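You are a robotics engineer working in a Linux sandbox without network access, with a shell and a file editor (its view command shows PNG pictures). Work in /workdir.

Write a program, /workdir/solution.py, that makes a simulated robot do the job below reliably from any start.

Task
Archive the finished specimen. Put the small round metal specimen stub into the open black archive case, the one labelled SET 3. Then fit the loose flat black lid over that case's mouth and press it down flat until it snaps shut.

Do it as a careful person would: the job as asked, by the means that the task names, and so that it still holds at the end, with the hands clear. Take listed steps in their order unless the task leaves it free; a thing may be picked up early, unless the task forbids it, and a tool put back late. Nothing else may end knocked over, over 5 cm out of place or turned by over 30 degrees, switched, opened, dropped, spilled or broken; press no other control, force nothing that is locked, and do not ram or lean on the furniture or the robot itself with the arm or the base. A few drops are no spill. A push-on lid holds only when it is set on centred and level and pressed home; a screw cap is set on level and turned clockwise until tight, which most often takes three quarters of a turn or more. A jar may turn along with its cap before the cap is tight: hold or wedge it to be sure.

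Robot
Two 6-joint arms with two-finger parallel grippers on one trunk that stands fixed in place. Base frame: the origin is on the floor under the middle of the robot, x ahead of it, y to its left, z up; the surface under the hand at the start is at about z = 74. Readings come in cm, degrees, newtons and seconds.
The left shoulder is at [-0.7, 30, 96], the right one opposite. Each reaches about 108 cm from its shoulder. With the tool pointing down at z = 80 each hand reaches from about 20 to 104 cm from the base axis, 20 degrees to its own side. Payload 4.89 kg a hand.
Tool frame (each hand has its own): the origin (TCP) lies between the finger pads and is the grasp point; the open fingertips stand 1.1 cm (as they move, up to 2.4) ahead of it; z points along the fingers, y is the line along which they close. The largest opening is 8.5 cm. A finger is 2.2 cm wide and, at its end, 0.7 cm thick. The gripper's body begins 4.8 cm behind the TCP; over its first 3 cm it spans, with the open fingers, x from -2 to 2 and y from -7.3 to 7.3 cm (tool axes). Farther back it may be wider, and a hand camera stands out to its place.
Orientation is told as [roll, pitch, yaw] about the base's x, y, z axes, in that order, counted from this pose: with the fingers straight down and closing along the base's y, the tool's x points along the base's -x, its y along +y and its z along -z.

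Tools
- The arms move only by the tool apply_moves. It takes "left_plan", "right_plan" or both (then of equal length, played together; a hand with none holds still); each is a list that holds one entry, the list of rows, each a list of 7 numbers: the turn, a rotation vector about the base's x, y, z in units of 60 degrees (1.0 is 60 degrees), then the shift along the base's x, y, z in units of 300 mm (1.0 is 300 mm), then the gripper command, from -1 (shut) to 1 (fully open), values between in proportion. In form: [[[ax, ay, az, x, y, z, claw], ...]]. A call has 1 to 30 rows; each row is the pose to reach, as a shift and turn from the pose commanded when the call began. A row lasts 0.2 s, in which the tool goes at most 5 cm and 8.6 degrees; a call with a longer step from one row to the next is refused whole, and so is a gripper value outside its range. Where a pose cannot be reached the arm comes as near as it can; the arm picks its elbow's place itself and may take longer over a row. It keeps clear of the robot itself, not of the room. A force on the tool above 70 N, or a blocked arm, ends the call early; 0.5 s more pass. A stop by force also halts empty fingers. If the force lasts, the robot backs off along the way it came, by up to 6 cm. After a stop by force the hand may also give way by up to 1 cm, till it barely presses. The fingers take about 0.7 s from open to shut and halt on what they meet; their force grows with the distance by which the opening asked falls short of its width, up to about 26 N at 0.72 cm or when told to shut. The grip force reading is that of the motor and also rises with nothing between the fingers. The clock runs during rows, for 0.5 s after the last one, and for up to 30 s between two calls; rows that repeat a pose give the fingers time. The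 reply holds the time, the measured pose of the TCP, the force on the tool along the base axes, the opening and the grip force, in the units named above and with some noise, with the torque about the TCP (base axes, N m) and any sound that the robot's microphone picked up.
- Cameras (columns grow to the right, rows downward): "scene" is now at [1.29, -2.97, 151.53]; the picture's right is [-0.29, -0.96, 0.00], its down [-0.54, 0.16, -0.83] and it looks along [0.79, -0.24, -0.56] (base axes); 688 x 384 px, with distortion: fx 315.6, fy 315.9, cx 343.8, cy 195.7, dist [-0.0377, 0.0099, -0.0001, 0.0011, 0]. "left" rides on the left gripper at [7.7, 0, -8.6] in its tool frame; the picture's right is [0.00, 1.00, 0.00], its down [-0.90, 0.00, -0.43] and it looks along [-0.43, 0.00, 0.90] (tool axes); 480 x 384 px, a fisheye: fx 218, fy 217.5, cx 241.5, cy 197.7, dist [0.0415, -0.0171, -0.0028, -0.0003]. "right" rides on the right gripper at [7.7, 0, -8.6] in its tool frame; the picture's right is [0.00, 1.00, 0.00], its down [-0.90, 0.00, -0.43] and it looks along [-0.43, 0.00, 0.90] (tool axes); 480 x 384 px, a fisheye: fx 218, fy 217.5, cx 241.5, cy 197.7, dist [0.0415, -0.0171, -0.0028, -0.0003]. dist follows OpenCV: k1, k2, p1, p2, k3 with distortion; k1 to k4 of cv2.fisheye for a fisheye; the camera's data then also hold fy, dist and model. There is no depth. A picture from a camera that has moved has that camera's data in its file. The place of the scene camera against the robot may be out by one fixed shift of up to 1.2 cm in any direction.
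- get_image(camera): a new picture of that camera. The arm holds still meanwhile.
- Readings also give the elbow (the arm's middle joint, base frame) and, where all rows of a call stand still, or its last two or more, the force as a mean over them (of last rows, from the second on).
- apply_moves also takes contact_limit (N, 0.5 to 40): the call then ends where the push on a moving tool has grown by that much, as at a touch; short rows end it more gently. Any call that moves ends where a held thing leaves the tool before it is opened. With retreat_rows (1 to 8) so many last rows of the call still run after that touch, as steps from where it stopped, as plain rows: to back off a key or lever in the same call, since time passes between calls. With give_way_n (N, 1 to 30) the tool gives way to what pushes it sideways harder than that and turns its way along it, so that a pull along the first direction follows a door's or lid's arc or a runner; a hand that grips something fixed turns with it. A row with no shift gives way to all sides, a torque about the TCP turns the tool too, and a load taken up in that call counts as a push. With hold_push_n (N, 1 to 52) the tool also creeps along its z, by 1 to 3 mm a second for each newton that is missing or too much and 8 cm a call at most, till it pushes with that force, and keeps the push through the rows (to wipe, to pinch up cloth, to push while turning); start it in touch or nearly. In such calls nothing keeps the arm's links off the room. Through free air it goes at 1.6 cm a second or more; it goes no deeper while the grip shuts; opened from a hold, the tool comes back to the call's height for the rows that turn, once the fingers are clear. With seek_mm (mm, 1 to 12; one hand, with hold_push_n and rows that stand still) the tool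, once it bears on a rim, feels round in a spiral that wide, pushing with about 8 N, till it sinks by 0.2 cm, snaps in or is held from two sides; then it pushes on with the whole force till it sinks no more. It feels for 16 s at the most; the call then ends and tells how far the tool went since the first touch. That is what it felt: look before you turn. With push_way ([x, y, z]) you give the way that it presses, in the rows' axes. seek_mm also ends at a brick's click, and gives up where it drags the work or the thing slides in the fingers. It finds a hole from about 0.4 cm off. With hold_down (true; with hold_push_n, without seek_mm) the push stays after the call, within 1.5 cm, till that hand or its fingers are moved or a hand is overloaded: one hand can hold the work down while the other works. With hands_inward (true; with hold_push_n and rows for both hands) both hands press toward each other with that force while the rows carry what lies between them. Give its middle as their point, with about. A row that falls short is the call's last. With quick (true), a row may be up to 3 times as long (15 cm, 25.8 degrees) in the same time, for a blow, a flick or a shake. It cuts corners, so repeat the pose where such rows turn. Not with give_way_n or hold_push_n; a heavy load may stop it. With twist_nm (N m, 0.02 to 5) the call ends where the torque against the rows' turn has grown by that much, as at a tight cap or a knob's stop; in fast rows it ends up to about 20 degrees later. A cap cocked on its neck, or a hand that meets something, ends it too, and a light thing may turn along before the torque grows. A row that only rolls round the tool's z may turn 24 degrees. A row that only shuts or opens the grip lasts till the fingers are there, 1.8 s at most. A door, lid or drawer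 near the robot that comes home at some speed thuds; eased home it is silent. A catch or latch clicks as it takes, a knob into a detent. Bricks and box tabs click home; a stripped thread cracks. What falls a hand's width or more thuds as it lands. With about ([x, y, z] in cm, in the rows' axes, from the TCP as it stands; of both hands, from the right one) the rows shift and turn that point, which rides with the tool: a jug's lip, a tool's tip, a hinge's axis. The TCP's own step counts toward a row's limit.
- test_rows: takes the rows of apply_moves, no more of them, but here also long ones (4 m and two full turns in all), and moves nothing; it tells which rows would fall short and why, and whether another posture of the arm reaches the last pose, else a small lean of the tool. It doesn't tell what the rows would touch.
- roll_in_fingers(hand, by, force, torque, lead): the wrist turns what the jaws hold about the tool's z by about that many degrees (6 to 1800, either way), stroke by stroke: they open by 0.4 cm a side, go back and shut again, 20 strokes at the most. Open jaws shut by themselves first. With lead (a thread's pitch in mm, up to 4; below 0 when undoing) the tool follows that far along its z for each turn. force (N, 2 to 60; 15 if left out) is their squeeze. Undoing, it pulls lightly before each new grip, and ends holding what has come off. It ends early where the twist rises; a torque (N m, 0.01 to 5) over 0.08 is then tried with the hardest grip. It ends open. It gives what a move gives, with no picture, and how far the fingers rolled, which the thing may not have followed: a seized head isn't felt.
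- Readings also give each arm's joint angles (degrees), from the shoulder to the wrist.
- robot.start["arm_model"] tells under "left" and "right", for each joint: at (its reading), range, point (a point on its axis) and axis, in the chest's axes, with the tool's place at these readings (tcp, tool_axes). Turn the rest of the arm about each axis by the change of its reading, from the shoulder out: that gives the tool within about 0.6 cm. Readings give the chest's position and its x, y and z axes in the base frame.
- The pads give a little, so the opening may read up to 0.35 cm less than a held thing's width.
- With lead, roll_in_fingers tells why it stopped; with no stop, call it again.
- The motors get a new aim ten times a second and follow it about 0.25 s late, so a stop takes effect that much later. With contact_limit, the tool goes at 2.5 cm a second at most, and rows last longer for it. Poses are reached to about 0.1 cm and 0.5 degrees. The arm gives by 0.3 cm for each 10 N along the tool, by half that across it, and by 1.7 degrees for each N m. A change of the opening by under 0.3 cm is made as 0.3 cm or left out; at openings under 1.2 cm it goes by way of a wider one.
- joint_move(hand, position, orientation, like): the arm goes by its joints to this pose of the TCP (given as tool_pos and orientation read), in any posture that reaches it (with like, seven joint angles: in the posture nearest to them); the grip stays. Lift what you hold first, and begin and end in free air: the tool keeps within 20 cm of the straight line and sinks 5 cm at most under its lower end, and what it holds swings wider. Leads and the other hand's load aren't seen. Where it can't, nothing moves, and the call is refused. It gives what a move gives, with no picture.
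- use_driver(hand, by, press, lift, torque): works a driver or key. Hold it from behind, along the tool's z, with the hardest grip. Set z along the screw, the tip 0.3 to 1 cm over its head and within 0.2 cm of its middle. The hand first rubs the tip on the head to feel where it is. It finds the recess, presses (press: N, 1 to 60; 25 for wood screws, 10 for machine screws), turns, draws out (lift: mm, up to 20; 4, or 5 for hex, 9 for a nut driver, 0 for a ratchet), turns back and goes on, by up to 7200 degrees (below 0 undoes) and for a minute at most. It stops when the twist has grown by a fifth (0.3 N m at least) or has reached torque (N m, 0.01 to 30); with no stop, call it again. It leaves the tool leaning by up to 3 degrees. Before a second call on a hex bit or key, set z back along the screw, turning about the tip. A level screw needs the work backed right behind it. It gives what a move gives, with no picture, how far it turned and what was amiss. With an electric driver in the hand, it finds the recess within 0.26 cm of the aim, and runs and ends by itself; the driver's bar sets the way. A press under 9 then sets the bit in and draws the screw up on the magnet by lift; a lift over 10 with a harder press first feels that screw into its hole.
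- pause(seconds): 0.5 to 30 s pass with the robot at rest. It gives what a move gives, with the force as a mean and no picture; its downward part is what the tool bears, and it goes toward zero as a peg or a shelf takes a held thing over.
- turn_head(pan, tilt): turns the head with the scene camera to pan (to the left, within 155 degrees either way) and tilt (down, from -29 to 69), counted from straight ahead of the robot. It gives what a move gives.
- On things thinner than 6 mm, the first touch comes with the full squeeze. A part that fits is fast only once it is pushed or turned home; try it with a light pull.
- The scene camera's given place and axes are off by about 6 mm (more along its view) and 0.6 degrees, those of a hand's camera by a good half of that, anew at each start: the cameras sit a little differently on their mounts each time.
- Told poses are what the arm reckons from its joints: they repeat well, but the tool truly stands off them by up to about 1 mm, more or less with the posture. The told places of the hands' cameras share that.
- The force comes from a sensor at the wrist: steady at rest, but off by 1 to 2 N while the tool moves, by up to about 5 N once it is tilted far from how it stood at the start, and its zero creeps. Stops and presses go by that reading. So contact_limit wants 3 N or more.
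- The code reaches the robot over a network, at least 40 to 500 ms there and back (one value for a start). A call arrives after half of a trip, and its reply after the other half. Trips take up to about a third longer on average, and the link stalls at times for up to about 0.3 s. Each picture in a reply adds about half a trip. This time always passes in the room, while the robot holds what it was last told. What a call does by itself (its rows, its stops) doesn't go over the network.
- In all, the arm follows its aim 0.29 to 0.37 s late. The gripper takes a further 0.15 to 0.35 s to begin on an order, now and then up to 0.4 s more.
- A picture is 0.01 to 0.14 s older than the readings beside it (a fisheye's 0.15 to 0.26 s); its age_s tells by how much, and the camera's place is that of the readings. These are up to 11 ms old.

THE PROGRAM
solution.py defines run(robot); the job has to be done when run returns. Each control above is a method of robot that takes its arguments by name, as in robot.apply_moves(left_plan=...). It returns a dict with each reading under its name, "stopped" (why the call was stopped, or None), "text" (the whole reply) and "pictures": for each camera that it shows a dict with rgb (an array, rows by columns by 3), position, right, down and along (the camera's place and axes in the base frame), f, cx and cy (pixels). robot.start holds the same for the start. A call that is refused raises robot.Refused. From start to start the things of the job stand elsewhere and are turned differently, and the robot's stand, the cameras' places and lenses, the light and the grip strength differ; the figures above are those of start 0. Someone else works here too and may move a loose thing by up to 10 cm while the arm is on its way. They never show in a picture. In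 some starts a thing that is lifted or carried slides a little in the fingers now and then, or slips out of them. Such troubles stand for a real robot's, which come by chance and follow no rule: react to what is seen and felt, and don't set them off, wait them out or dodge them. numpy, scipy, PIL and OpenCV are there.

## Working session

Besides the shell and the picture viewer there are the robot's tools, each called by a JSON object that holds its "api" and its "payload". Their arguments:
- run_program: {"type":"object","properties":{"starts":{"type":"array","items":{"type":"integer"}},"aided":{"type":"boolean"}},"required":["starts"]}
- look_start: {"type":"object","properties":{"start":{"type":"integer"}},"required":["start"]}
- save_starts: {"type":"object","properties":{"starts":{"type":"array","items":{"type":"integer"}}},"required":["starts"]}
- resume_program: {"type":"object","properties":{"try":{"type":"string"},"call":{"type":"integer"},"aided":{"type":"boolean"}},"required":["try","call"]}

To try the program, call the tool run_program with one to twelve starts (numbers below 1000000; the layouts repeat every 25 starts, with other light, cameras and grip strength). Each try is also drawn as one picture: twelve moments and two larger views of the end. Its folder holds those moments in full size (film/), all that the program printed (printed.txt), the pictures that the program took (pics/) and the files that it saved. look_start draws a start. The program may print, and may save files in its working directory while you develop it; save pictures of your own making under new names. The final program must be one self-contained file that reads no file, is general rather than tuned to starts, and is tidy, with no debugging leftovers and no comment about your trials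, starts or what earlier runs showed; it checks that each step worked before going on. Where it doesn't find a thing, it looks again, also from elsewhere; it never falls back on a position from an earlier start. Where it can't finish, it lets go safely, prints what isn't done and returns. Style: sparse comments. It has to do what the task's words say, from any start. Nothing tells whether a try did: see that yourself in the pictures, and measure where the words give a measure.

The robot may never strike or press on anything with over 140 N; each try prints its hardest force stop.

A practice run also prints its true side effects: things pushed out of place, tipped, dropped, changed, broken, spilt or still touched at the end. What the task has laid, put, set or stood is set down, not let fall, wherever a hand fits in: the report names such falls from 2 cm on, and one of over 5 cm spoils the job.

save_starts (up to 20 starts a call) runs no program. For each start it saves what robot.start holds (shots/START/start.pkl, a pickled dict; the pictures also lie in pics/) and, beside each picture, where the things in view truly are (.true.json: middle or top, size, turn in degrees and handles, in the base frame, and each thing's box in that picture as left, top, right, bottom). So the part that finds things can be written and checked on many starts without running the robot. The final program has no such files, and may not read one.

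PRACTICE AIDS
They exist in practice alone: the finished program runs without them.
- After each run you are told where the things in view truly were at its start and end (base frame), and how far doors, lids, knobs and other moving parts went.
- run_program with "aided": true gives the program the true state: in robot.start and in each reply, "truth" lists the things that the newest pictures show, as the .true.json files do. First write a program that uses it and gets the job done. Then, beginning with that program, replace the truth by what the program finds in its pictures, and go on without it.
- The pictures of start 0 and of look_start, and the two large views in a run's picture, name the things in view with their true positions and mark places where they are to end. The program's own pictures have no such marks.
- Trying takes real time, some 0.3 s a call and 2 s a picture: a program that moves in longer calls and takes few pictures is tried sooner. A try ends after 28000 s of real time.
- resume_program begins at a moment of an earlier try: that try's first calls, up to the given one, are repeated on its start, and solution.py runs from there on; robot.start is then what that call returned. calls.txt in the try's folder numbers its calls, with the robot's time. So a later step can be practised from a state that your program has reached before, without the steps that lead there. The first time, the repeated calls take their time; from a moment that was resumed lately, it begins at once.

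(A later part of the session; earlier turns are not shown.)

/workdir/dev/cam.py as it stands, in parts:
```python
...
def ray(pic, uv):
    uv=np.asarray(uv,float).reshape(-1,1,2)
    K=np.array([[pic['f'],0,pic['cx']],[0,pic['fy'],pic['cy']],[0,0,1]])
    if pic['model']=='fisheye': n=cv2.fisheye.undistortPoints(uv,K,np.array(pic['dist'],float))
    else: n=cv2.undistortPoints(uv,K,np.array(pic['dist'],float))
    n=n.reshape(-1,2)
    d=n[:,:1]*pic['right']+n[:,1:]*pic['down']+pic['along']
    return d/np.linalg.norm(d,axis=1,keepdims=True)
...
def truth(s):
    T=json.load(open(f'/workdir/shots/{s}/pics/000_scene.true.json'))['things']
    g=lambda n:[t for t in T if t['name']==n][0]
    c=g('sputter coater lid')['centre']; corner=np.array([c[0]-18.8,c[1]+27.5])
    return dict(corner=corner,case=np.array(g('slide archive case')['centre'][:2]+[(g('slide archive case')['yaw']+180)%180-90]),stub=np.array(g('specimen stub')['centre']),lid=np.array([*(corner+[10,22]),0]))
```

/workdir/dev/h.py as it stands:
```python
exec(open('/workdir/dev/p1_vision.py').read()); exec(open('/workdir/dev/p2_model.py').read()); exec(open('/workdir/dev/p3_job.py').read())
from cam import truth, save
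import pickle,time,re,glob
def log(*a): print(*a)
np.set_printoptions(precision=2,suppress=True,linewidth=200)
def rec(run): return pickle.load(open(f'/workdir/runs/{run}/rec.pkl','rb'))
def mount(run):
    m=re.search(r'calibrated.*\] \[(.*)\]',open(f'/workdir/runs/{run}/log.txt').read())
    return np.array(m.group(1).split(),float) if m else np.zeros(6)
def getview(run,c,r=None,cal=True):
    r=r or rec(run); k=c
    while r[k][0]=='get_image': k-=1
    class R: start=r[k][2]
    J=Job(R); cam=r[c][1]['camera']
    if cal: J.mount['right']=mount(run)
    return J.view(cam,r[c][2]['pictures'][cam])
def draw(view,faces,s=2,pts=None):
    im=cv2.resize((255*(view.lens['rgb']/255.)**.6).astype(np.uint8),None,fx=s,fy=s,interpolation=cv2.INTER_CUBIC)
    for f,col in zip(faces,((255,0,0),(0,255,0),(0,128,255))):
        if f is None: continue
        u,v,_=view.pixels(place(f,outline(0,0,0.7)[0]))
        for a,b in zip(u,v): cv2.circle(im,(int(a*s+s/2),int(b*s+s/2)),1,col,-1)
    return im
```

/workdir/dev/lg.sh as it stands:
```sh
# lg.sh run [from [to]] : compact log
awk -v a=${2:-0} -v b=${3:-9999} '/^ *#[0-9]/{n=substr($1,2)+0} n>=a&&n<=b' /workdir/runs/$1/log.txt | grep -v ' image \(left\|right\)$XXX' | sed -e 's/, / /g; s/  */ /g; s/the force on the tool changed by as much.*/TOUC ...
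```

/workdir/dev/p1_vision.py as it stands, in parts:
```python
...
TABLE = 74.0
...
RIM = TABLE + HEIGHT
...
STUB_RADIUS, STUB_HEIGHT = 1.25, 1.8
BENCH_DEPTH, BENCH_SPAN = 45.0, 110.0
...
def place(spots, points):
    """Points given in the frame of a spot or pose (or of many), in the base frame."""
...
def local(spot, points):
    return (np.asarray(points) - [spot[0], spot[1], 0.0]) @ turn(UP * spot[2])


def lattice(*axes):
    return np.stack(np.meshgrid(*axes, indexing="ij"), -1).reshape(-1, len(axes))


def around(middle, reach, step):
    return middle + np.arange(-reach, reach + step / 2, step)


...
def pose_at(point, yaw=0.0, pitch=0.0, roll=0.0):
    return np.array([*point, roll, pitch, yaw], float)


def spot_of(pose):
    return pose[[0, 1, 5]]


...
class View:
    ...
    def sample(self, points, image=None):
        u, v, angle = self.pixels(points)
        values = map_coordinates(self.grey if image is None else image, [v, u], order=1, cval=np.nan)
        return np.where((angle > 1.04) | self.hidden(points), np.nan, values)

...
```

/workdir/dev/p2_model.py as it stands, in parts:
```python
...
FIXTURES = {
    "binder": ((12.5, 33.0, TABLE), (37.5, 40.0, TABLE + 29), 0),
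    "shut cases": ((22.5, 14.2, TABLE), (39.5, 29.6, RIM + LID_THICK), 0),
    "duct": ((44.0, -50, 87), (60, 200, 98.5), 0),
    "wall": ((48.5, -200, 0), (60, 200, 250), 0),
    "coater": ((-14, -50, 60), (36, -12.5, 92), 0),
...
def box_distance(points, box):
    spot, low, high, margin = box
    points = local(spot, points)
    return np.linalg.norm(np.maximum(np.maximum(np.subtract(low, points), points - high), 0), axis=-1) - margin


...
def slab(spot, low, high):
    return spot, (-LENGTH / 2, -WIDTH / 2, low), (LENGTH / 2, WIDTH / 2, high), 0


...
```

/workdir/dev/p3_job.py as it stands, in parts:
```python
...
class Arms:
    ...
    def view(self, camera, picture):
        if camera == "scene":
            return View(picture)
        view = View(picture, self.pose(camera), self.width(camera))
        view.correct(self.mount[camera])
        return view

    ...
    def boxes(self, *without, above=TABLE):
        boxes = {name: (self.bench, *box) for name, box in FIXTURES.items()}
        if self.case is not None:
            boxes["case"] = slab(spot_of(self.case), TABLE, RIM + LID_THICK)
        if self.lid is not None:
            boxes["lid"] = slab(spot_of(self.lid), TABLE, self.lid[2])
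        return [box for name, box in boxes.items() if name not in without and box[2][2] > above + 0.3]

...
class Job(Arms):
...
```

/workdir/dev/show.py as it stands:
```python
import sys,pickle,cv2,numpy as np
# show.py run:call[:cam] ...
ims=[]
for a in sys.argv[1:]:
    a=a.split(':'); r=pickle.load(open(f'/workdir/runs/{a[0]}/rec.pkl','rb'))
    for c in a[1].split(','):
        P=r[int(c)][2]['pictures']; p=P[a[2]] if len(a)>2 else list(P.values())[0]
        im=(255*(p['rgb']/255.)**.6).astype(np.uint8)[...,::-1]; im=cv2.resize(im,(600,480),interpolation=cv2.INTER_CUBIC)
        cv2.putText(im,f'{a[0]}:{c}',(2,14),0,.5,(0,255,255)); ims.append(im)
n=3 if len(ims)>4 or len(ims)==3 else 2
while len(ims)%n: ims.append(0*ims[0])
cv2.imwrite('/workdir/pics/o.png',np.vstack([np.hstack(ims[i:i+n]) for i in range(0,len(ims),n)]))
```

{"api": "run_program", "payload": {"starts": [0,7,11,22], "aided": true}}

```text
start 0: the program crashed; ended at 248 s after 138 calls; force stops 0; side effects: archive case/cap on the floor; stub g4 on the floor; stub g4 does not stay where it was left; picture: runs/021_start0/film.png
truly, at the start (base frame, cm): specimen stub middle [84.7, 21.2, 74.9], turned 99.0 degrees; slide archive case middle [75.0, -17.4, 83.2], turned -90.0 degrees; sputter coater lid middle [62.8, -54.5, 115.4], turned to -0.0 degrees (shut 0.0, open 88.0); sputter coater power switch middle [44.3, -45.0, 88.5], turned to -0.0 degrees (shut 0.0, open 36.0); slide archive case lid middle [75.0, -9.2, 92.7], turned -90.0 degrees; slide archive case lid middle [75.0, -1.0, 92.7], turned -90.0 degrees
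truly, at the end (base frame, cm): specimen stub middle [92.5, -31.5, -17.6], turned 124.0 degrees; slide archive case middle [75.1, -17.4, 83.2], turned -90.0 degrees; slide archive case lid middle [75.0, -9.2, 92.7], turned -90.0 degrees; slide archive case lid middle [75.0, -1.0, 92.7], turned -90.0 degrees; ring binder middle [69.0, 9.5, 88.5], turned -90.0 degrees; slide archive case middle [75.0, -9.2, 83.2], turned -90.0 degrees; slide archive case middle [75.0, -1.0, 83.2], turned -90.0 degrees; filament box middle [54.7, -1.8, 75.7], turned 24.0 degrees; printed sheet middle [59.0, 37.0, 74.0], its own corners [[49.7, 22.0, 74.1], [71.2, 24.2, 74.0], [68.3, 52.0, 74.0], [46.8, 49.7, 74.0]], 100% lying open
truly, parts that move: sputter coater lid turns from 0 (shut) to 88 (open) degrees: -0 at the start, -0 to -0 on the way, -0 at the end; sputter coater power switch turns from 0 (shut) to 36 (open) degrees: -0 at the start, -0 to -0 on the way, -0 at the end; plastic tower top drawer slides from 0 (shut) to 260 (open) mm: 0 at the start, 0 to 0 on the way, 0 at the end; sputter coater pump button slides from 0 (shut) to 3 (open) mm: -0 at the start, -0 to -0 on the way, -0 at the end; sputter coater timer knob turns from 0 (shut) to 180 (open) degrees: 0 at the start, 0 to 0 on the way, 0 at the end; sputter coater coat button slides from 0 (shut) to 3 (open) mm: -0 at the start, -0 to -0 on the way, -0 at the end
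Traceback (most recent call last):
  File "solution.py", line 1040, in run
    _run(s)
    ~~~~^^^
  File "solution.py", line 1016, in run
    job.hover(hand, job.stub+[0,0,12]); shot(hand)
    ~~~~~~~~~^^^^^^^^^^^^^^^^^^^^^^^^^
  File "solution.py", line 608, in hover
    self.travel(hand, self.choose(hand, poses, 0.2 * np.abs(offsets).sum(1)))
    ~~~~~~~~~~~^^^^^^^^^^^^^^^^^^^^^^^^^^^^^^^^^^^^^^^^^^^^^^^^^^^^^^^^^^^^^^
  File "solution.py", line 559, in travel
    raise Mishap(f"no clear pose for the {hand} hand")
<run_path>.Mishap: no clear pose for the right hand

start 7: the program crashed; ended at 141 s after 84 calls; force stops 0; side effects: spares g1 tipped; stub g4 on the floor; spares g1 was pushed out of place; picture: runs/021_start7/film.png
truly, at the start (base frame, cm): specimen stub middle [87.8, 14.5, 74.9], turned 127.0 degrees; slide archive case middle [67.2, -27.0, 83.2], turned -119.0 degrees; sputter coater lid middle [67.8, -59.5, 115.4], turned to -0.0 degrees (shut 0.0, open 88.0); sputter coater power switch middle [49.3, -50.0, 88.5], turned to -0.0 degrees (shut 0.0, open 36.0); sputter coater timer knob middle [49.7, -62.0, 88.0], turned to 0.0 degrees (shut 0.0, open 180.0); ring binder middle [74.0, 4.5, 88.5], turned -90.0 degrees; sputter coater pump button middle [41.8, -53.0, 80.7], slid to -0.0 (shut 0.0, open 0.3)
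truly, at the end (base frame, cm): specimen stub middle [81.3, -149.1, 1.2], turned -135.0 degrees; slide archive case middle [66.6, -28.2, 83.2], turned -110.0 degrees; slide archive case lid middle [80.0, -6.0, 92.7], turned -90.0 degrees; slide archive case lid middle [81.0, -14.5, 92.7], turned -86.0 degrees; ring binder middle [74.0, 4.5, 88.5], turned -90.0 degrees; slide archive case lid middle [59.4, -19.5, 77.6], turned 132.0 degrees; slide archive case middle [80.0, -6.0, 83.2], turned -90.0 degrees; slide archive case middle [81.0, -14.5, 83.2], turned -86.0 degrees; filament box middle [68.1, -17.3, 77.0], turned 140.0 degrees; printed sheet middle [64.0, 32.0, 74.0], its own corners [[54.7, 17.0, 74.1], [76.2, 19.3, 74.0], [73.3, 47.0, 74.0], [51.8, 44.7, 74.0]], 100% lying open
truly, parts that move: sputter coater lid turns from 0 (shut) to 88 (open) degrees: -0 at the start, -0 to -0 on the way, -0 at the end; sputter coater power switch turns from 0 (shut) to 36 (open) degrees: -0 at the start, -0 to -0 on the way, -0 at the end; sputter coater timer knob turns from 0 (shut) to 180 (open) degrees: 0 at the start, 0 to 0 on the way, 0 at the end; sputter coater pump button slides from 0 (shut) to 3 (open) mm: -0 at the start, -0 to -0 on the way, -0 at the end; sputter coater coat button slides from 0 (shut) to 3 (open) mm: -0 at the start, -0 to -0 on the way, -0 at the end; plastic tower top drawer slides from 0 (shut) to 260 (open) mm: 0 at the start, 0 to 0 on the way, 0 at the end
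Traceback (most recent call last):
  File "solution.py", line 1040, in run
    _run(s)
    ~~~~^^^
  File "solution.py", line 1016, in run
    job.hover(hand, job.stub+[0,0,12]); shot(hand)
    ~~~~~~~~~^^^^^^^^^^^^^^^^^^^^^^^^^
  File "solution.py", line 608, in hover
    self.travel(hand, self.choose(hand, poses, 0.2 * np.abs(offsets).sum(1)))
    ~~~~~~~~~~~^^^^^^^^^^^^^^^^^^^^^^^^^^^^^^^^^^^^^^^^^^^^^^^^^^^^^^^^^^^^^^
  File "solution.py", line 559, in travel
    raise Mishap(f"no clear pose for the {hand} hand")
<run_path>.Mishap: no clear pose for the right hand

start 11: the program crashed; ended at 36 s after 17 calls; force stops 0; side effects: none; picture: runs/021_start11/film.png
truly, at the start (base frame, cm): specimen stub middle [57.6, 19.4, 74.9], turned 45.0 degrees; slide archive case middle [80.0, -17.4, 83.2], turned -90.0 degrees; sputter coater lid middle [67.8, -54.5, 115.4], turned to -0.0 degrees (shut 0.0, open 88.0); sputter coater power switch middle [49.3, -45.0, 88.5], turned to -0.0 degrees (shut 0.0, open 36.0); ring binder middle [74.0, 9.5, 88.5], turned -90.0 degrees; slide archive case lid middle [80.0, -9.2, 92.7], turned -90.0 degrees; sputter coater timer knob middle [49.7, -57.0, 88.0], turned to 0.0 degrees (shut 0.0, open 180.0); slide archive case lid middle [80.0, -1.0, 92.7], turned -90.0 degrees; sputter coater pump button middle [41.7, -48.0, 80.7], slid to -0.0 (shut 0.0, open 0.3); slide archive case lid middle [59.0, -5.0, 77.8], turned -90.0 degrees
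truly, at the end (base frame, cm): specimen stub middle [57.6, 19.4, 74.9], turned 45.0 degrees; slide archive case middle [80.0, -17.4, 83.2], turned -90.0 degrees; slide archive case lid middle [80.0, -9.2, 92.7], turned -90.0 degrees; slide archive case lid middle [80.0, -1.0, 92.7], turned -90.0 degrees; slide archive case middle [80.0, -9.2, 83.2], turned -90.0 degrees; slide archive case middle [80.0, -1.0, 83.2], turned -90.0 degrees; ring binder middle [74.0, 9.5, 88.5], turned -90.0 degrees; slide archive case lid middle [59.0, -5.0, 77.8], turned -90.0 degrees; filament box middle [59.0, -5.0, 75.7], turned 0.0 degrees; printed sheet middle [64.0, 37.0, 74.0], its own corners [[54.7, 22.0, 74.1], [76.2, 24.2, 74.0], [73.3, 52.0, 74.0], [51.8, 49.7, 74.0]], 100% lying open
truly, parts that move: sputter coater lid turns from 0 (shut) to 88 (open) degrees: -0 at the start, -0 to -0 on the way, -0 at the end; sputter coater power switch turns from 0 (shut) to 36 (open) degrees: -0 at the start, -0 to -0 on the way, -0 at the end; sputter coater timer knob turns from 0 (shut) to 180 (open) degrees: 0 at the start, 0 to 0 on the way, 0 at the end; sputter coater pump button slides from 0 (shut) to 3 (open) mm: -0 at the start, -0 to -0 on the way, -0 at the end
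Traceback (most recent call last):
  File "solution.py", line 1040, in run
    _run(s)
    ~~~~^^^
  File "solution.py", line 995, in run
    hand, grasp = job.stub_hand(); job.park(OTHER[hand]); was = job.stub
                  ~~~~~~~~~~~~~^^
  File "solution.py", line 735, in stub_hand
    grasp = self.stub_grasp(hand, need)
  File "solution.py", line 729, in stub_grasp
    poses.append(backed(pose_at(self.stub, yaw, pitch), tip_reach(2 * STUB_RADIUS) - bite))
                        ~~~~~~~^^^^^^^^^^^^^^^^^^^^^^^
  File "solution.py", line 67, in pose_at
    return np.array([*point, roll, pitch, yaw], float)
                    ^^^^^^^^^^^^^^^^^^^^^^^^^^
TypeError: Value after * must be an iterable, not NoneType

start 22: the program ran to its end; ended at 81 s after 39 calls; force stops 0; side effects: none; picture: runs/021_start22/film.png
truly, at the start (base frame, cm): specimen stub middle [59.8, 13.0, 74.9], turned 3.0 degrees; slide archive case middle [80.0, -22.4, 83.2], turned -90.0 degrees; sputter coater lid middle [67.8, -59.5, 115.4], turned to -0.0 degrees (shut 0.0, open 88.0); sputter coater power switch middle [49.3, -50.0, 88.5], turned to -0.0 degrees (shut 0.0, open 36.0); ring binder middle [74.0, 4.5, 88.5], turned -90.0 degrees; sputter coater timer knob middle [49.7, -62.0, 88.0], turned to 0.0 degrees (shut 0.0, open 180.0); slide archive case lid middle [80.0, -14.2, 92.7], turned -90.0 degrees; slide archive case lid middle [80.0, -6.0, 92.7], turned -90.0 degrees; sputter coater pump button middle [41.8, -53.0, 80.7], slid to -0.0 (shut 0.0, open 0.3)
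truly, at the end (base frame, cm): 
truly, parts that move: sputter coater lid turns from 0 (shut) to 88 (open) degrees: -0 at the start, -0 to -0 on the way, -0 at the end; sputter coater power switch turns from 0 (shut) to 36 (open) degrees: -0 at the start, -0 to -0 on the way, -0 at the end; sputter coater timer knob turns from 0 (shut) to 180 (open) degrees: 0 at the start, 0 to 0 on the way, 0 at the end; sputter coater pump button slides from 0 (shut) to 3 (open) mm: -0 at the start, -0 to -0 on the way, -0 at the end; plastic tower top drawer slides from 0 (shut) to 260 (open) mm: 0 at the start, 0 to 0 on the way, 0 at the end
```

```bash
cd /workdir/dev && for r in 021_start0 021_start7 021_start22; do echo $r; grep -E "TRUE|DROP|MISHAP|LOST" ../runs/$r/log.txt | awk '!s[$0]++' | sed 's/array//; s/  */ /g' | tr '\n' ';' | cut -c1-1500; echo; done; bash lg.sh 021_start7 68 84 | grep -v image | cut -c1-140; grep "spot stub" ../runs/021_start11/log.txt
```

```text
021_start0
TRUE left (([40.6, 48.4, 74.9]), 0);DROP [14.74 48.42 82.03] -9.9;TRUE left (([12.3, 49.2, 74.9]), 1);TRUE right (([12.3, 49.2, 74.9]), 1);DROP [14.3 14.53 81.04] -0.1;TRUE right (([11.8, 15. , 74.9]), 0);MISHAP the right hand missed the stub;TRUE right (([ 2.9, 11.6, 74.9]), 0);DROP [ 9.64 22.1 88.94] -0.1;TRUE right (([ 9.6, 23.2, 79. ]), 0);DROP [ 8.82 15.64 89.05] -19.9;TRUE right (([21.1, 12.5, 74.9]), 0);DROP [ 7.42 29.85 82.95] -19.9;TRUE right (([ 7. , 28.5, 75.2]), 92);DROP [11.57 16.76 82.9 ] -20.2;TRUE right (([48.3, -4.4, -1.5]), 180);TRUE right (([ 48.3, -4.4, -16.5]), 180);

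021_start7
TRUE left (([38.6, 46.9, 74.9]), 0);MISHAP the left hand missed the stub;TRUE left (([31.2, 50.9, 74.9]), 0);DROP [ 9.34 46.83 82. ] -10.1;TRUE left (([11.3, 46.3, 74.9]), 0);TRUE right (([11.3, 46.3, 74.9]), 0);DROP [ 9.11 30.01 80.99] -10.0;TRUE right (([ 6.5, 28.3, 73.1]), 179);TRUE right (([ 6.7, 28.4, 72.4]), 166);TRUE right (([10.6, 25.8, 72.3]), 148);MISHAP the right hand missed the stub;TRUE right (([ 32.7, -116.8, 1.2]), 92);

021_start22
TRUE right (([10.7, 45.2, 74.9]), 0);DROP [15.72 18.23 83.02] -30.0;TRUE right None;

TRUE right (array([ 6.7 28.4 72.4]) 166)
 #70 t118.7 r [61.19 -10.26 109.94] [0.4 0.2 -0.4] w5.2 g0.2 F[0.8 -0.4 0.5] 
 #71 t123.5 r [55.77 -3.79 82.76] [0.0 0.0 90.3] w5.2 g0.1 F[0.5 0.1 0.4] 
TRUE right (array([10.6 25.8 72.3]) 148)
 #73 t125.0 r [59.73 -6.43 80.32] [0.1 -0.1 89.7] w5.2 g0.0 F[0.3 -1.0 1.7] 
 #74 t126.1 r [59.72 -6.39 80.11] [0.0 0.0 89.7] w5.25 g0.3 F[0.3 0.5 2.4] CL row 3  TOUCH
 #75 t128.0 r [59.74 -6.34 80.4] [0.0 0.1 89.7] w0.0 g25.0 F[-1.0 -0.2 8.9] 
 #76 t130.5 r [59.75 -6.33 80.36] [0.1 0.1 89.7] w5.28 g0.0 F[0.7 -0.3 0.4] thud thud thud
MISHAP the right hand missed the stub
 #77 t132.2 r [59.75 -6.33 80.36] [0.1 0.1 89.7] w8.53 g0.0 F[1.0 -0.3 0.5] 
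 #78 t133.4 r [59.66 -6.47 84.13] [0.0 0.0 89.7] w8.53 g0.1 F[0.5 -0.3 0.1] 
 #79 t138.3 r [59.65 -10.36 99.96] [-0.1 -0.2 -0.1] w8.53 g0.0 F[0.6 0.1 0.6] 
TRUE right (array([ 32.7 -116.8 1.2]) 92)
 #82 t140.3 r [61.13 -10.29 110.0] [0.0 0.1 -0.1] w8.53 g0.1 F[0.8 -0.1 0.1] 
TRUE right (array([ 32.7 -116.8 1.2]) 92)
Traceback (most recent call last):
 File "solution.py" line 1040 in run
 _run(s)
 ~~~~^^^
 File "solution.py" line 1016 in run
 job.hover(hand job.stub+[0,0,12]); shot(hand)
 ~~~~~~~~~^^^^^^^^^^^^^^^^^^^^^^^^^
 File "solution.py" line 608 in hover
 self.travel(hand self.choose(hand poses 0.2 * np.abs(offsets).sum(1)))
 ~~~~~~~~~~~^^^^^^^^^^^^^^^^^^^^^^^^^^^^^^^^^^^^^^^^^^^^^^^^^^^^^^^^^^^^^^
 File "solution.py" line 559 in travel
 raise Mishap(f"no clear pose for the {hand} hand")
<run_path>.Mishap: no clear pose for the right hand

spot stub [57.83 19.38 74.9 ] 0.41
```

```bash
cd /workdir/dev && bash lg.sh 021_start22 26 40 | cut -c1-140; bash lg.sh 021_start0 126 138 | cut -c1-140 | head -14;  bash lg.sh 021_start7 60 69 | cut -c1-140; python3 show.py 021_start22:35,37 021_start7:67,72 021_start0:135,138
```

```text
 #26 t61.7 r [52.11 1.87 82.98] [0.3 -30.3 26.0] w2.4 g23.7 F[1.0 0.6 -0.5] 
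 #27 t64.9 r [64.94 -13.97 83.02] [-0.1 -30.0 26.3] w2.4 g23.3 F[0.2 0.7 -0.5] 
 #28 t67.0 r [64.93 -13.96 83.03] [-0.1 -30.0 26.3] w8.52 g0.0 F[0.4 0.6 -0.7] 
DROP [15.72 18.23 83.02] -30.0
 #29 t68.4 r [65.02 -13.99 86.97] [-0.1 -30.0 26.3] w8.52 g0.1 F[1.1 0.3 -1.1] 
 #30 t71.8 r [64.99 -13.94 100.02] [0.0 0.0 0.1] w8.52 g0.1 F[0.0 0.2 0.0] 
 #31 image right
 #32 image right
TRUE right None
 #33 t74.7 r [61.22 -10.28 110.04] [0.0 0.2 0.1] w8.52 g0.1 F[-0.3 0.2 0.0] 
 #34 image right
 #35 image right
TRUE right None
 #36 t77.3 r [52.12 -4.24 110.03] [-0.1 0.0 0.1] w8.52 g0.0 F[-0.3 0.0 0.3] 
 #37 t80.5 r [55.84 13.01 86.9] [-0.1 0.1 0.1] w8.52 g0.1 F[0.0 0.2 -0.1] 
 #38 image right
 #39 image right
TRUE right None
 #126 t227.7 r [51.11 1.29 76.74] [0.0 0.0 -90.0] w2.64 g25.5 F[-0.3 -0.2 0.2] 
 #127 t229.1 r [51.09 1.3 78.74] [0.0 0.0 -90.0] w2.64 g26.6 F[-0.1 -0.6 -1.0] 
 #128 t231.7 r [51.07 1.26 90.01] [0.0 0.0 -90.0] w2.64 g26.0 F[-0.2 -0.7 -0.2] 
 #129 t237.3 r [55.72 -10.38 90.02] [-0.2 -20.2 -6.3] w2.64 g25.4 F[-0.4 0.9 1.0] 
 #130 t239.1 r [55.69 -10.46 82.9] [0.3 -20.2 -6.5] w2.64 g25.7 F[-0.5 0.8 1.4] 
 #131 t241.1 r [55.69 -10.47 82.91] [0.3 -20.2 -6.5] w8.52 g0.1 F[-0.2 0.7 1.8] 
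DROP [11.57 16.76 82.9 ] -20.2
 #132 t242.5 r [55.73 -10.38 86.94] [0.3 -20.2 -6.5] w8.52 g0.1 F[0.1 0.4 1.7] thud thud
 #133 t244.7 r [55.7 -10.42 100.01] [0.1 0.2 0.1] w8.52 g0.1 F[-0.6 -0.2 0.4] thud thud
 #134 image right
 #135 image right
TRUE right (array([48.3 -4.4 -1.5]) 180)
 #136 t247.2 r [56.13 -5.23 109.95] [0.0 0.0 0.1] w8.52 g0.0 F[-0.4 -0.3 -0.6] 
 #137 image right
 #60 t106.8 r [52.18 1.75 81.03] [0.1 -9.6 24.7] w2.39 g34.8 F[0.2 0.5 0.1] 
 #61 t108.4 r [58.25 -2.23 80.99] [-0.1 -10.0 24.7] w2.39 g35.0 F[-0.1 -0.3 -0.3] 
 #62 t110.5 r [58.21 -2.22 80.97] [0.2 -10.2 24.7] w8.53 g0.0 F[-0.3 0.2 0.0] 
DROP [ 9.11 30.01 80.99] -10.0
 #63 t111.8 r [58.26 -2.22 84.97] [0.2 -10.2 24.7] w8.53 g0.1 F[0.8 -1.1 -0.7] 
 #64 t114.3 r [54.21 -2.17 100.02] [-0.4 -0.1 0.0] w8.53 g0.1 F[0.8 -0.3 -0.5] 
 #65 image right
 #66 image right
TRUE right (array([ 6.5 28.3 73.1]) 179)
 #67 t116.7 r [61.18 -10.27 109.95] [0.4 0.3 -0.4] w8.53 g0.0 F[0.9 -0.2 0.7] 
 #68 image right
 #69 image right
TRUE right (array([ 6.7 28.4 72.4]) 166)Traceback (most recent call last):
  File "/workdir/dev/show.py", line 7, in <module>
    P=r[int(c)][2]['pictures']; p=P[a[2]] if len(a)>2 else list(P.values())[0]
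                                                           ~~~~~~~~~~~~~~~~^^^
IndexError: list index out of range
```

```bash
cd /workdir/dev && python3 show.py 021_start22:31,35,38 021_start7:66,69,72; ls ../runs/021_start22 ../runs/021_start22/film; python3 - <<'EOF'
exec(open('h.py').read())
r=rec('021_start22'); print([(t['name'],t['centre']) for t in r[32][2]['truth']]); print(r[28][2]['text'][:600])
EOF
```

```text
../runs/021_start22:
calls.txt
film
film.png
log.txt
pics
printed.txt
rec.pkl
solution.py

../runs/021_start22/film:
00_0s.png
01_8s.png
02_20s.png
03_27s.png
04_32s.png
05_38s.png
06_50s.png
07_56s.png
08_62s.png
09_67s.png
10_77s.png
11_81s.png
[]
time_s: 67.0
left_tool_pos: [61.08, 39.79, 113.96]
left_orientation: [-0.1, -0.1, 0.0]
left_contact_force: [-0.3, 0.5, -0.9]
left_mean force: [-0.51, 0.56, -0.62]
left_wrist_torque: [-0.08, -0.07, 0.0]
left_width: 8.52
left_gripper_force: 0.1
left_joint angles: [-11.8, 5.7, 0.0, 84.5, 90.3, 89.9, -11.8]
left_elbow: [10.31, 42.2, 138.3]
right_tool_pos: [64.93, -13.96, 83.03]
right_orientation: [-0.1, -30.0, 26.3]
right_contact_force: [0.4, 0.6, -0.7]
right_mean force: [0.5, 0.48, -0.5]
right_wrist_torque: [-0.01, 0.0, 0.01]
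right_width: 8.52
right_gripper_force: 0.0
right_joint angles: [10.7, 3
```

View /workdir/pics/o.png

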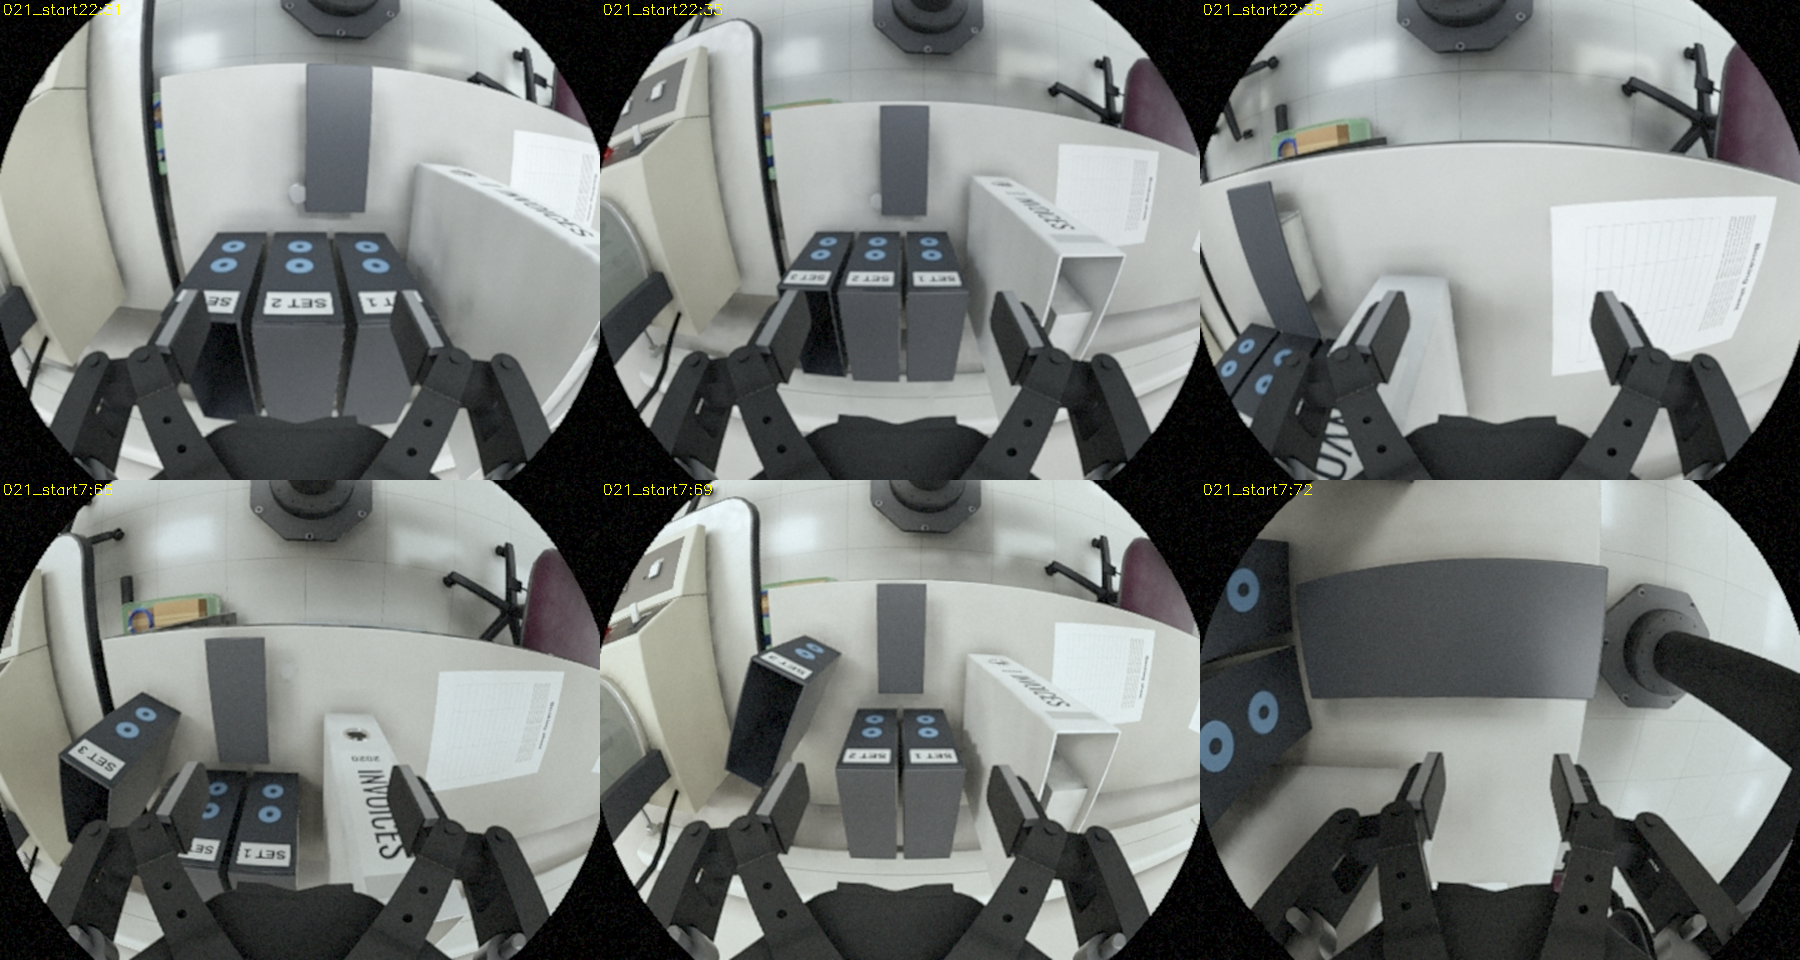

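```bash
cd /workdir/dev && cat > stubdet.py <<'EOF'
def screened(eye, points, box, margin):
    """Whether the box stands between the eye and each point."""
    spot, low, high, pad = box
    eye = local(spot, eye)
    rays = local(spot, points) - eye + 1e-9
    enter, leave = (np.subtract(low, pad + margin) - eye) / rays, (np.add(high, pad + margin) - eye) / rays
    first, last = np.minimum(enter, leave).max(-1), np.maximum(enter, leave).min(-1)
    return (first < last) & (first < 1) & (last > 0)

P=dict(eps=0.1,sig=1.3,wid=0.3,lam=0.6,shapes=[(1.25,1.25,1.25,0)]+[(1.25,1.25,0.5,a) for a in (0,22.5,45,67.5)],margin=0.5,z=1.3)
def round_things(view, surface, boxes):
    spot, low, high, _ = surface
    xs, ys = (np.arange(low[k] - 2, high[k] + 2, 0.1) for k in (0, 1))
    points = place(spot, lattice(xs, ys, [high[2] + P['z']])).reshape(len(xs), len(ys), 3)
    plan = view.sample(points, np.log(view.grey + 0.06 * view.bright))
    behind = view.eye + (points - view.eye) * (high[2] - view.eye[2]) / (points[..., 2:] - view.eye[2])
    plan[box_distance(behind, (spot, np.add(low, [0.4, 0.4, 0]), np.subtract(high, [0.4, 0.4, 0]), 0)) > 0.01] = np.nan
    for box in boxes:
        plan[screened(view.eye, behind, box, P['margin'])] = np.nan
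    dx, dy = np.gradient(cv2.GaussianBlur(plan, (5, 5), P['sig']), 0.1)
    edges = np.nan_to_num((dx + 1j * dy) ** 2) / (np.nan_to_num(dx ** 2 + dy ** 2) + P['eps']**2)
    ring, scores = np.add.outer(around(0, 2, 0.1), 1j * around(0, 2, 0.1)), 0
    for a,b,r,ang in P['shapes']:
        q = ring * np.exp(1j*np.radians(ang)); 
        dist = np.hypot(np.maximum(np.abs(q.real)-a+r,0), np.maximum(np.abs(q.imag)-b+r,0)) - r
        gx, gy = np.gradient(dist); sectors=[]
        for way in np.exp(1j * np.radians(np.arange(0, 360, 60))):
            weights = np.exp(-(dist / P['wid']) ** 2 - (1.5 * np.angle(ring / way)) ** 2)
            kernel = weights / weights.sum() * np.exp(2j * np.arctan2(gy, gx))
            sectors.append(cv2.filter2D(edges.real, -1, kernel.real) + cv2.filter2D(edges.imag, -1, kernel.imag))
        scores = np.maximum(scores, np.mean(sectors, 0) - P['lam'] * np.std(sectors, 0))
    peaks = (scores == cv2.dilate(scores, np.ones((25, 25)))) & (scores > 0.1)
    found = []
    for i, j in np.argwhere(peaks[20:-20, 20:-20]) + 20:
        patch = np.s_[i - 9:i + 10, j - 9:j + 10]
        weights = np.maximum(scores[patch] - 0.4 * scores[i, j], 0)
        found.append((*np.tensordot(weights / weights.sum(), points[patch], 2)[:2], high[2] + STUB_HEIGHT / 2, scores[i, j]))
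    return found
EOF
cat > t13.py <<'EOF'
exec(open('h.py').read()); exec(open('stubdet.py').read())
import sys,os
def log(*a): pass
if not os.path.exists('stubdata.pkl'):
    D=[]
    for run,s in (('020_start9',9),('020_start12',12),('021_start0',0),('021_start7',7),('021_start22',22),('019_start5',5),('019_start2',2),('021_start11',11)):
        r=rec(run); T=truth(s)
        for c,(n,kw,g) in enumerate(r):
            if n!='get_image' or r[c-1][0]=='get_image': continue
            t=[t for k in (c,min(c+1,len(r)-1)) if r[k][0]=='get_image' for t in r[k][2].get('truth',[]) if t['name']=='specimen stub']
            t=(t[0]['centre'],t[0]['tilt']) if t else None
            if run=='019_start5': t=([56.5,13.2,75.2],92) if c>45 else None
            if run=='021_start22' and c>30: t=(None,180) and ([49+16.3,-32+17.3,74.9],180)
            if run=='021_start11' and c<8: t=([57.6,19.4,74.9],0)
            if run=='021_start0' and c>133 or run=='021_start7' and c>64: continue
            if t is None and not(run=='019_start2' and c>57): continue
            D.append((run,s,c,getview(run,c,r),t))
    pickle.dump(D,open('stubdata.pkl','wb'))
D=pickle.load(open('stubdata.pkl','rb'))
def ev(verbose=False):
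    o=[];fl=[]
    for run,s,c,v,t in D:
        T=truth(s)
        class R: start=None
        J=Job(R); J.bench=np.array([*T['corner'],0]); J.case=pose_at((*T['case'][:2],RIM),T['case'][2]); J.lid=pose_at((*T['lid'][:2],78.1))
        f=[]
        for sf in [(J.bench, (0, 0, 0), (BENCH_DEPTH, BENCH_SPAN, TABLE), 0), (J.bench, *FIXTURES["shut cases"]),slab(spot_of(J.lid), TABLE, J.lid[2])]:
            f+=round_things(v,sf,J.boxes(above=sf[2][2]))
        f=np.array(f+[(0,0,0,0)]); good=np.zeros(len(f),bool)
        if t:
            p=np.array(t[0]); ray=(p-v.eye)/np.linalg.norm(p-v.eye); good=np.linalg.norm(np.cross(f[:,:3]-p,ray),axis=1)<1.8
            ob=np.degrees(np.arccos(-ray[2])); vis=np.isfinite(v.sample(p+np.array([[1.5,0,0],[-1.5,0,0],[0,1.5,0],[0,-1.5,0]]))).all() and not any(screened(v.eye,p,b,0) for b in J.boxes(above=p[2]))
            if vis and ob<40:
                g=f[good][f[good,3].argmax()] if good.any() else np.zeros(4)
                o.append((np.linalg.norm(p-v.eye),t[1],g[3]))
                if verbose and g[3]<.45: print('weak',run,c,t[1],round(o[-1][0]),round(ob),g[3].round(2),g[:3]-p)
        b=f[~good][f[~good,3].argmax()]; fl.append(b[3])
        if verbose and b[3]>.3: print('false',run,c,local(J.bench,b[:3]),b[3].round(2))
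    o=np.array(o); print({k:v for k,v in P.items() if k!='shapes'},len(P['shapes']),'false pct50/90/100',np.percentile(fl,[50,90,100]))
    for tl in (0,92,180):
        m=abs(o[:,1]-tl)<5; print('   ',tl,m.sum(),np.percentile(o[m,2],[0,10,50]),end='')
    print()
if __name__=='__main__':
    base=dict(P)
    for k,ch in enumerate(eval(sys.argv[1])): P.update(base); P.update(ch); ev(k==0)
EOF
time python3 t13.py "[{},dict(shapes=[(1.25,1.25,1.25,0)])]"
```

```text
Still running in the background as job /tmp/bash_jobs.1000/cbf21564f32c (pid 4177).
```

```bash
cat /tmp/bash_jobs.1000/cbf21564f32c/stdout /tmp/bash_jobs.1000/cbf21564f32c/stderr | cut -c1-160 | tail -50
```

```text
weak 020_start9 73 180 30 15 0.4 [ 0.24 -0.08  0.  ]
weak 020_start9 76 180 18 25 0.37 [0.35 0.08 0.  ]
weak 020_start9 86 92 58 37 0.42 [ 1.1  -1.23 -0.3 ]
weak 020_start9 146 180 48 11 0.35 [0.19 0.09 0.  ]
weak 020_start9 148 180 30 15 0.39 [0.25 0.12 0.  ]
weak 020_start12 111 92 18 26 0.41 [-0.5  -0.07 -0.3 ]
weak 020_start12 126 92 18 26 0.36 [-0.59 -0.46 -0.3 ]
weak 020_start12 141 180 18 25 0.41 [-0.53 -0.16  0.  ]
weak 021_start0 98 0 39 31 0.11 [ 0.15 -0.25  0.  ]
weak 021_start0 101 0 47 24 0.18 [-0.07 -0.07  0.  ]
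weak 021_start0 115 92 34 12 0.31 [-0.13  0.21 -0.3 ]
weak 021_start0 118 92 44 9 0.16 [ 1.04 -1.13 -0.3 ]
weak 021_start0 123 92 18 25 0.38 [-0.23  0.16 -0.3 ]
weak 021_start22 6 0 63 38 0.14 [-0.3  -0.26  0.  ]
weak 021_start22 31 180 35 13 0.14 [ 0.65 -0.03  0.  ]
weak 021_start22 34 180 46 16 0.0 [-65.3  14.7 -74.9]
weak 019_start5 46 92 51 24 0.39 [ 0.9   1.56 -0.3 ]
weak 019_start5 51 92 18 34 0.31 [-0.26  0.07 -0.3 ]
weak 019_start5 56 92 51 24 0.31 [ 0.91  1.55 -0.3 ]
weak 019_start5 58 92 41 24 0.29 [ 0.01  0.14 -0.3 ]
weak 019_start5 70 92 51 24 0.32 [ 0.84  1.52 -0.3 ]
weak 019_start5 72 92 41 24 0.31 [ 0.27  0.19 -0.3 ]
weak 019_start5 82 92 51 24 0.38 [ 0.88  1.44 -0.3 ]
weak 019_start5 86 92 18 35 0.32 [-0.21  0.1  -0.3 ]
weak 021_start11 4 0 49 18 0.42 [0.3  0.06 0.  ]
{'eps': 0.1, 'sig': 1.3, 'wid': 0.3, 'lam': 0.6, 'margin': 0.5, 'z': 1.3} 5 false pct50/90/100 [0.17 0.2  0.26]
    0 53 [0.11 0.51 0.8 ]    92 25 [0.16 0.31 0.41]    180 16 [0.   0.25 0.46]
{'eps': 0.1, 'sig': 1.3, 'wid': 0.3, 'lam': 0.6, 'margin': 0.5, 'z': 1.3} 1 false pct50/90/100 [0.14 0.17 0.26]
    0 53 [0.   0.51 0.8 ]    92 25 [0.16 0.21 0.39]    180 16 [0.   0.25 0.45]

real	10m50.475s
user	10m49.042s
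sys	0m0.938s
```

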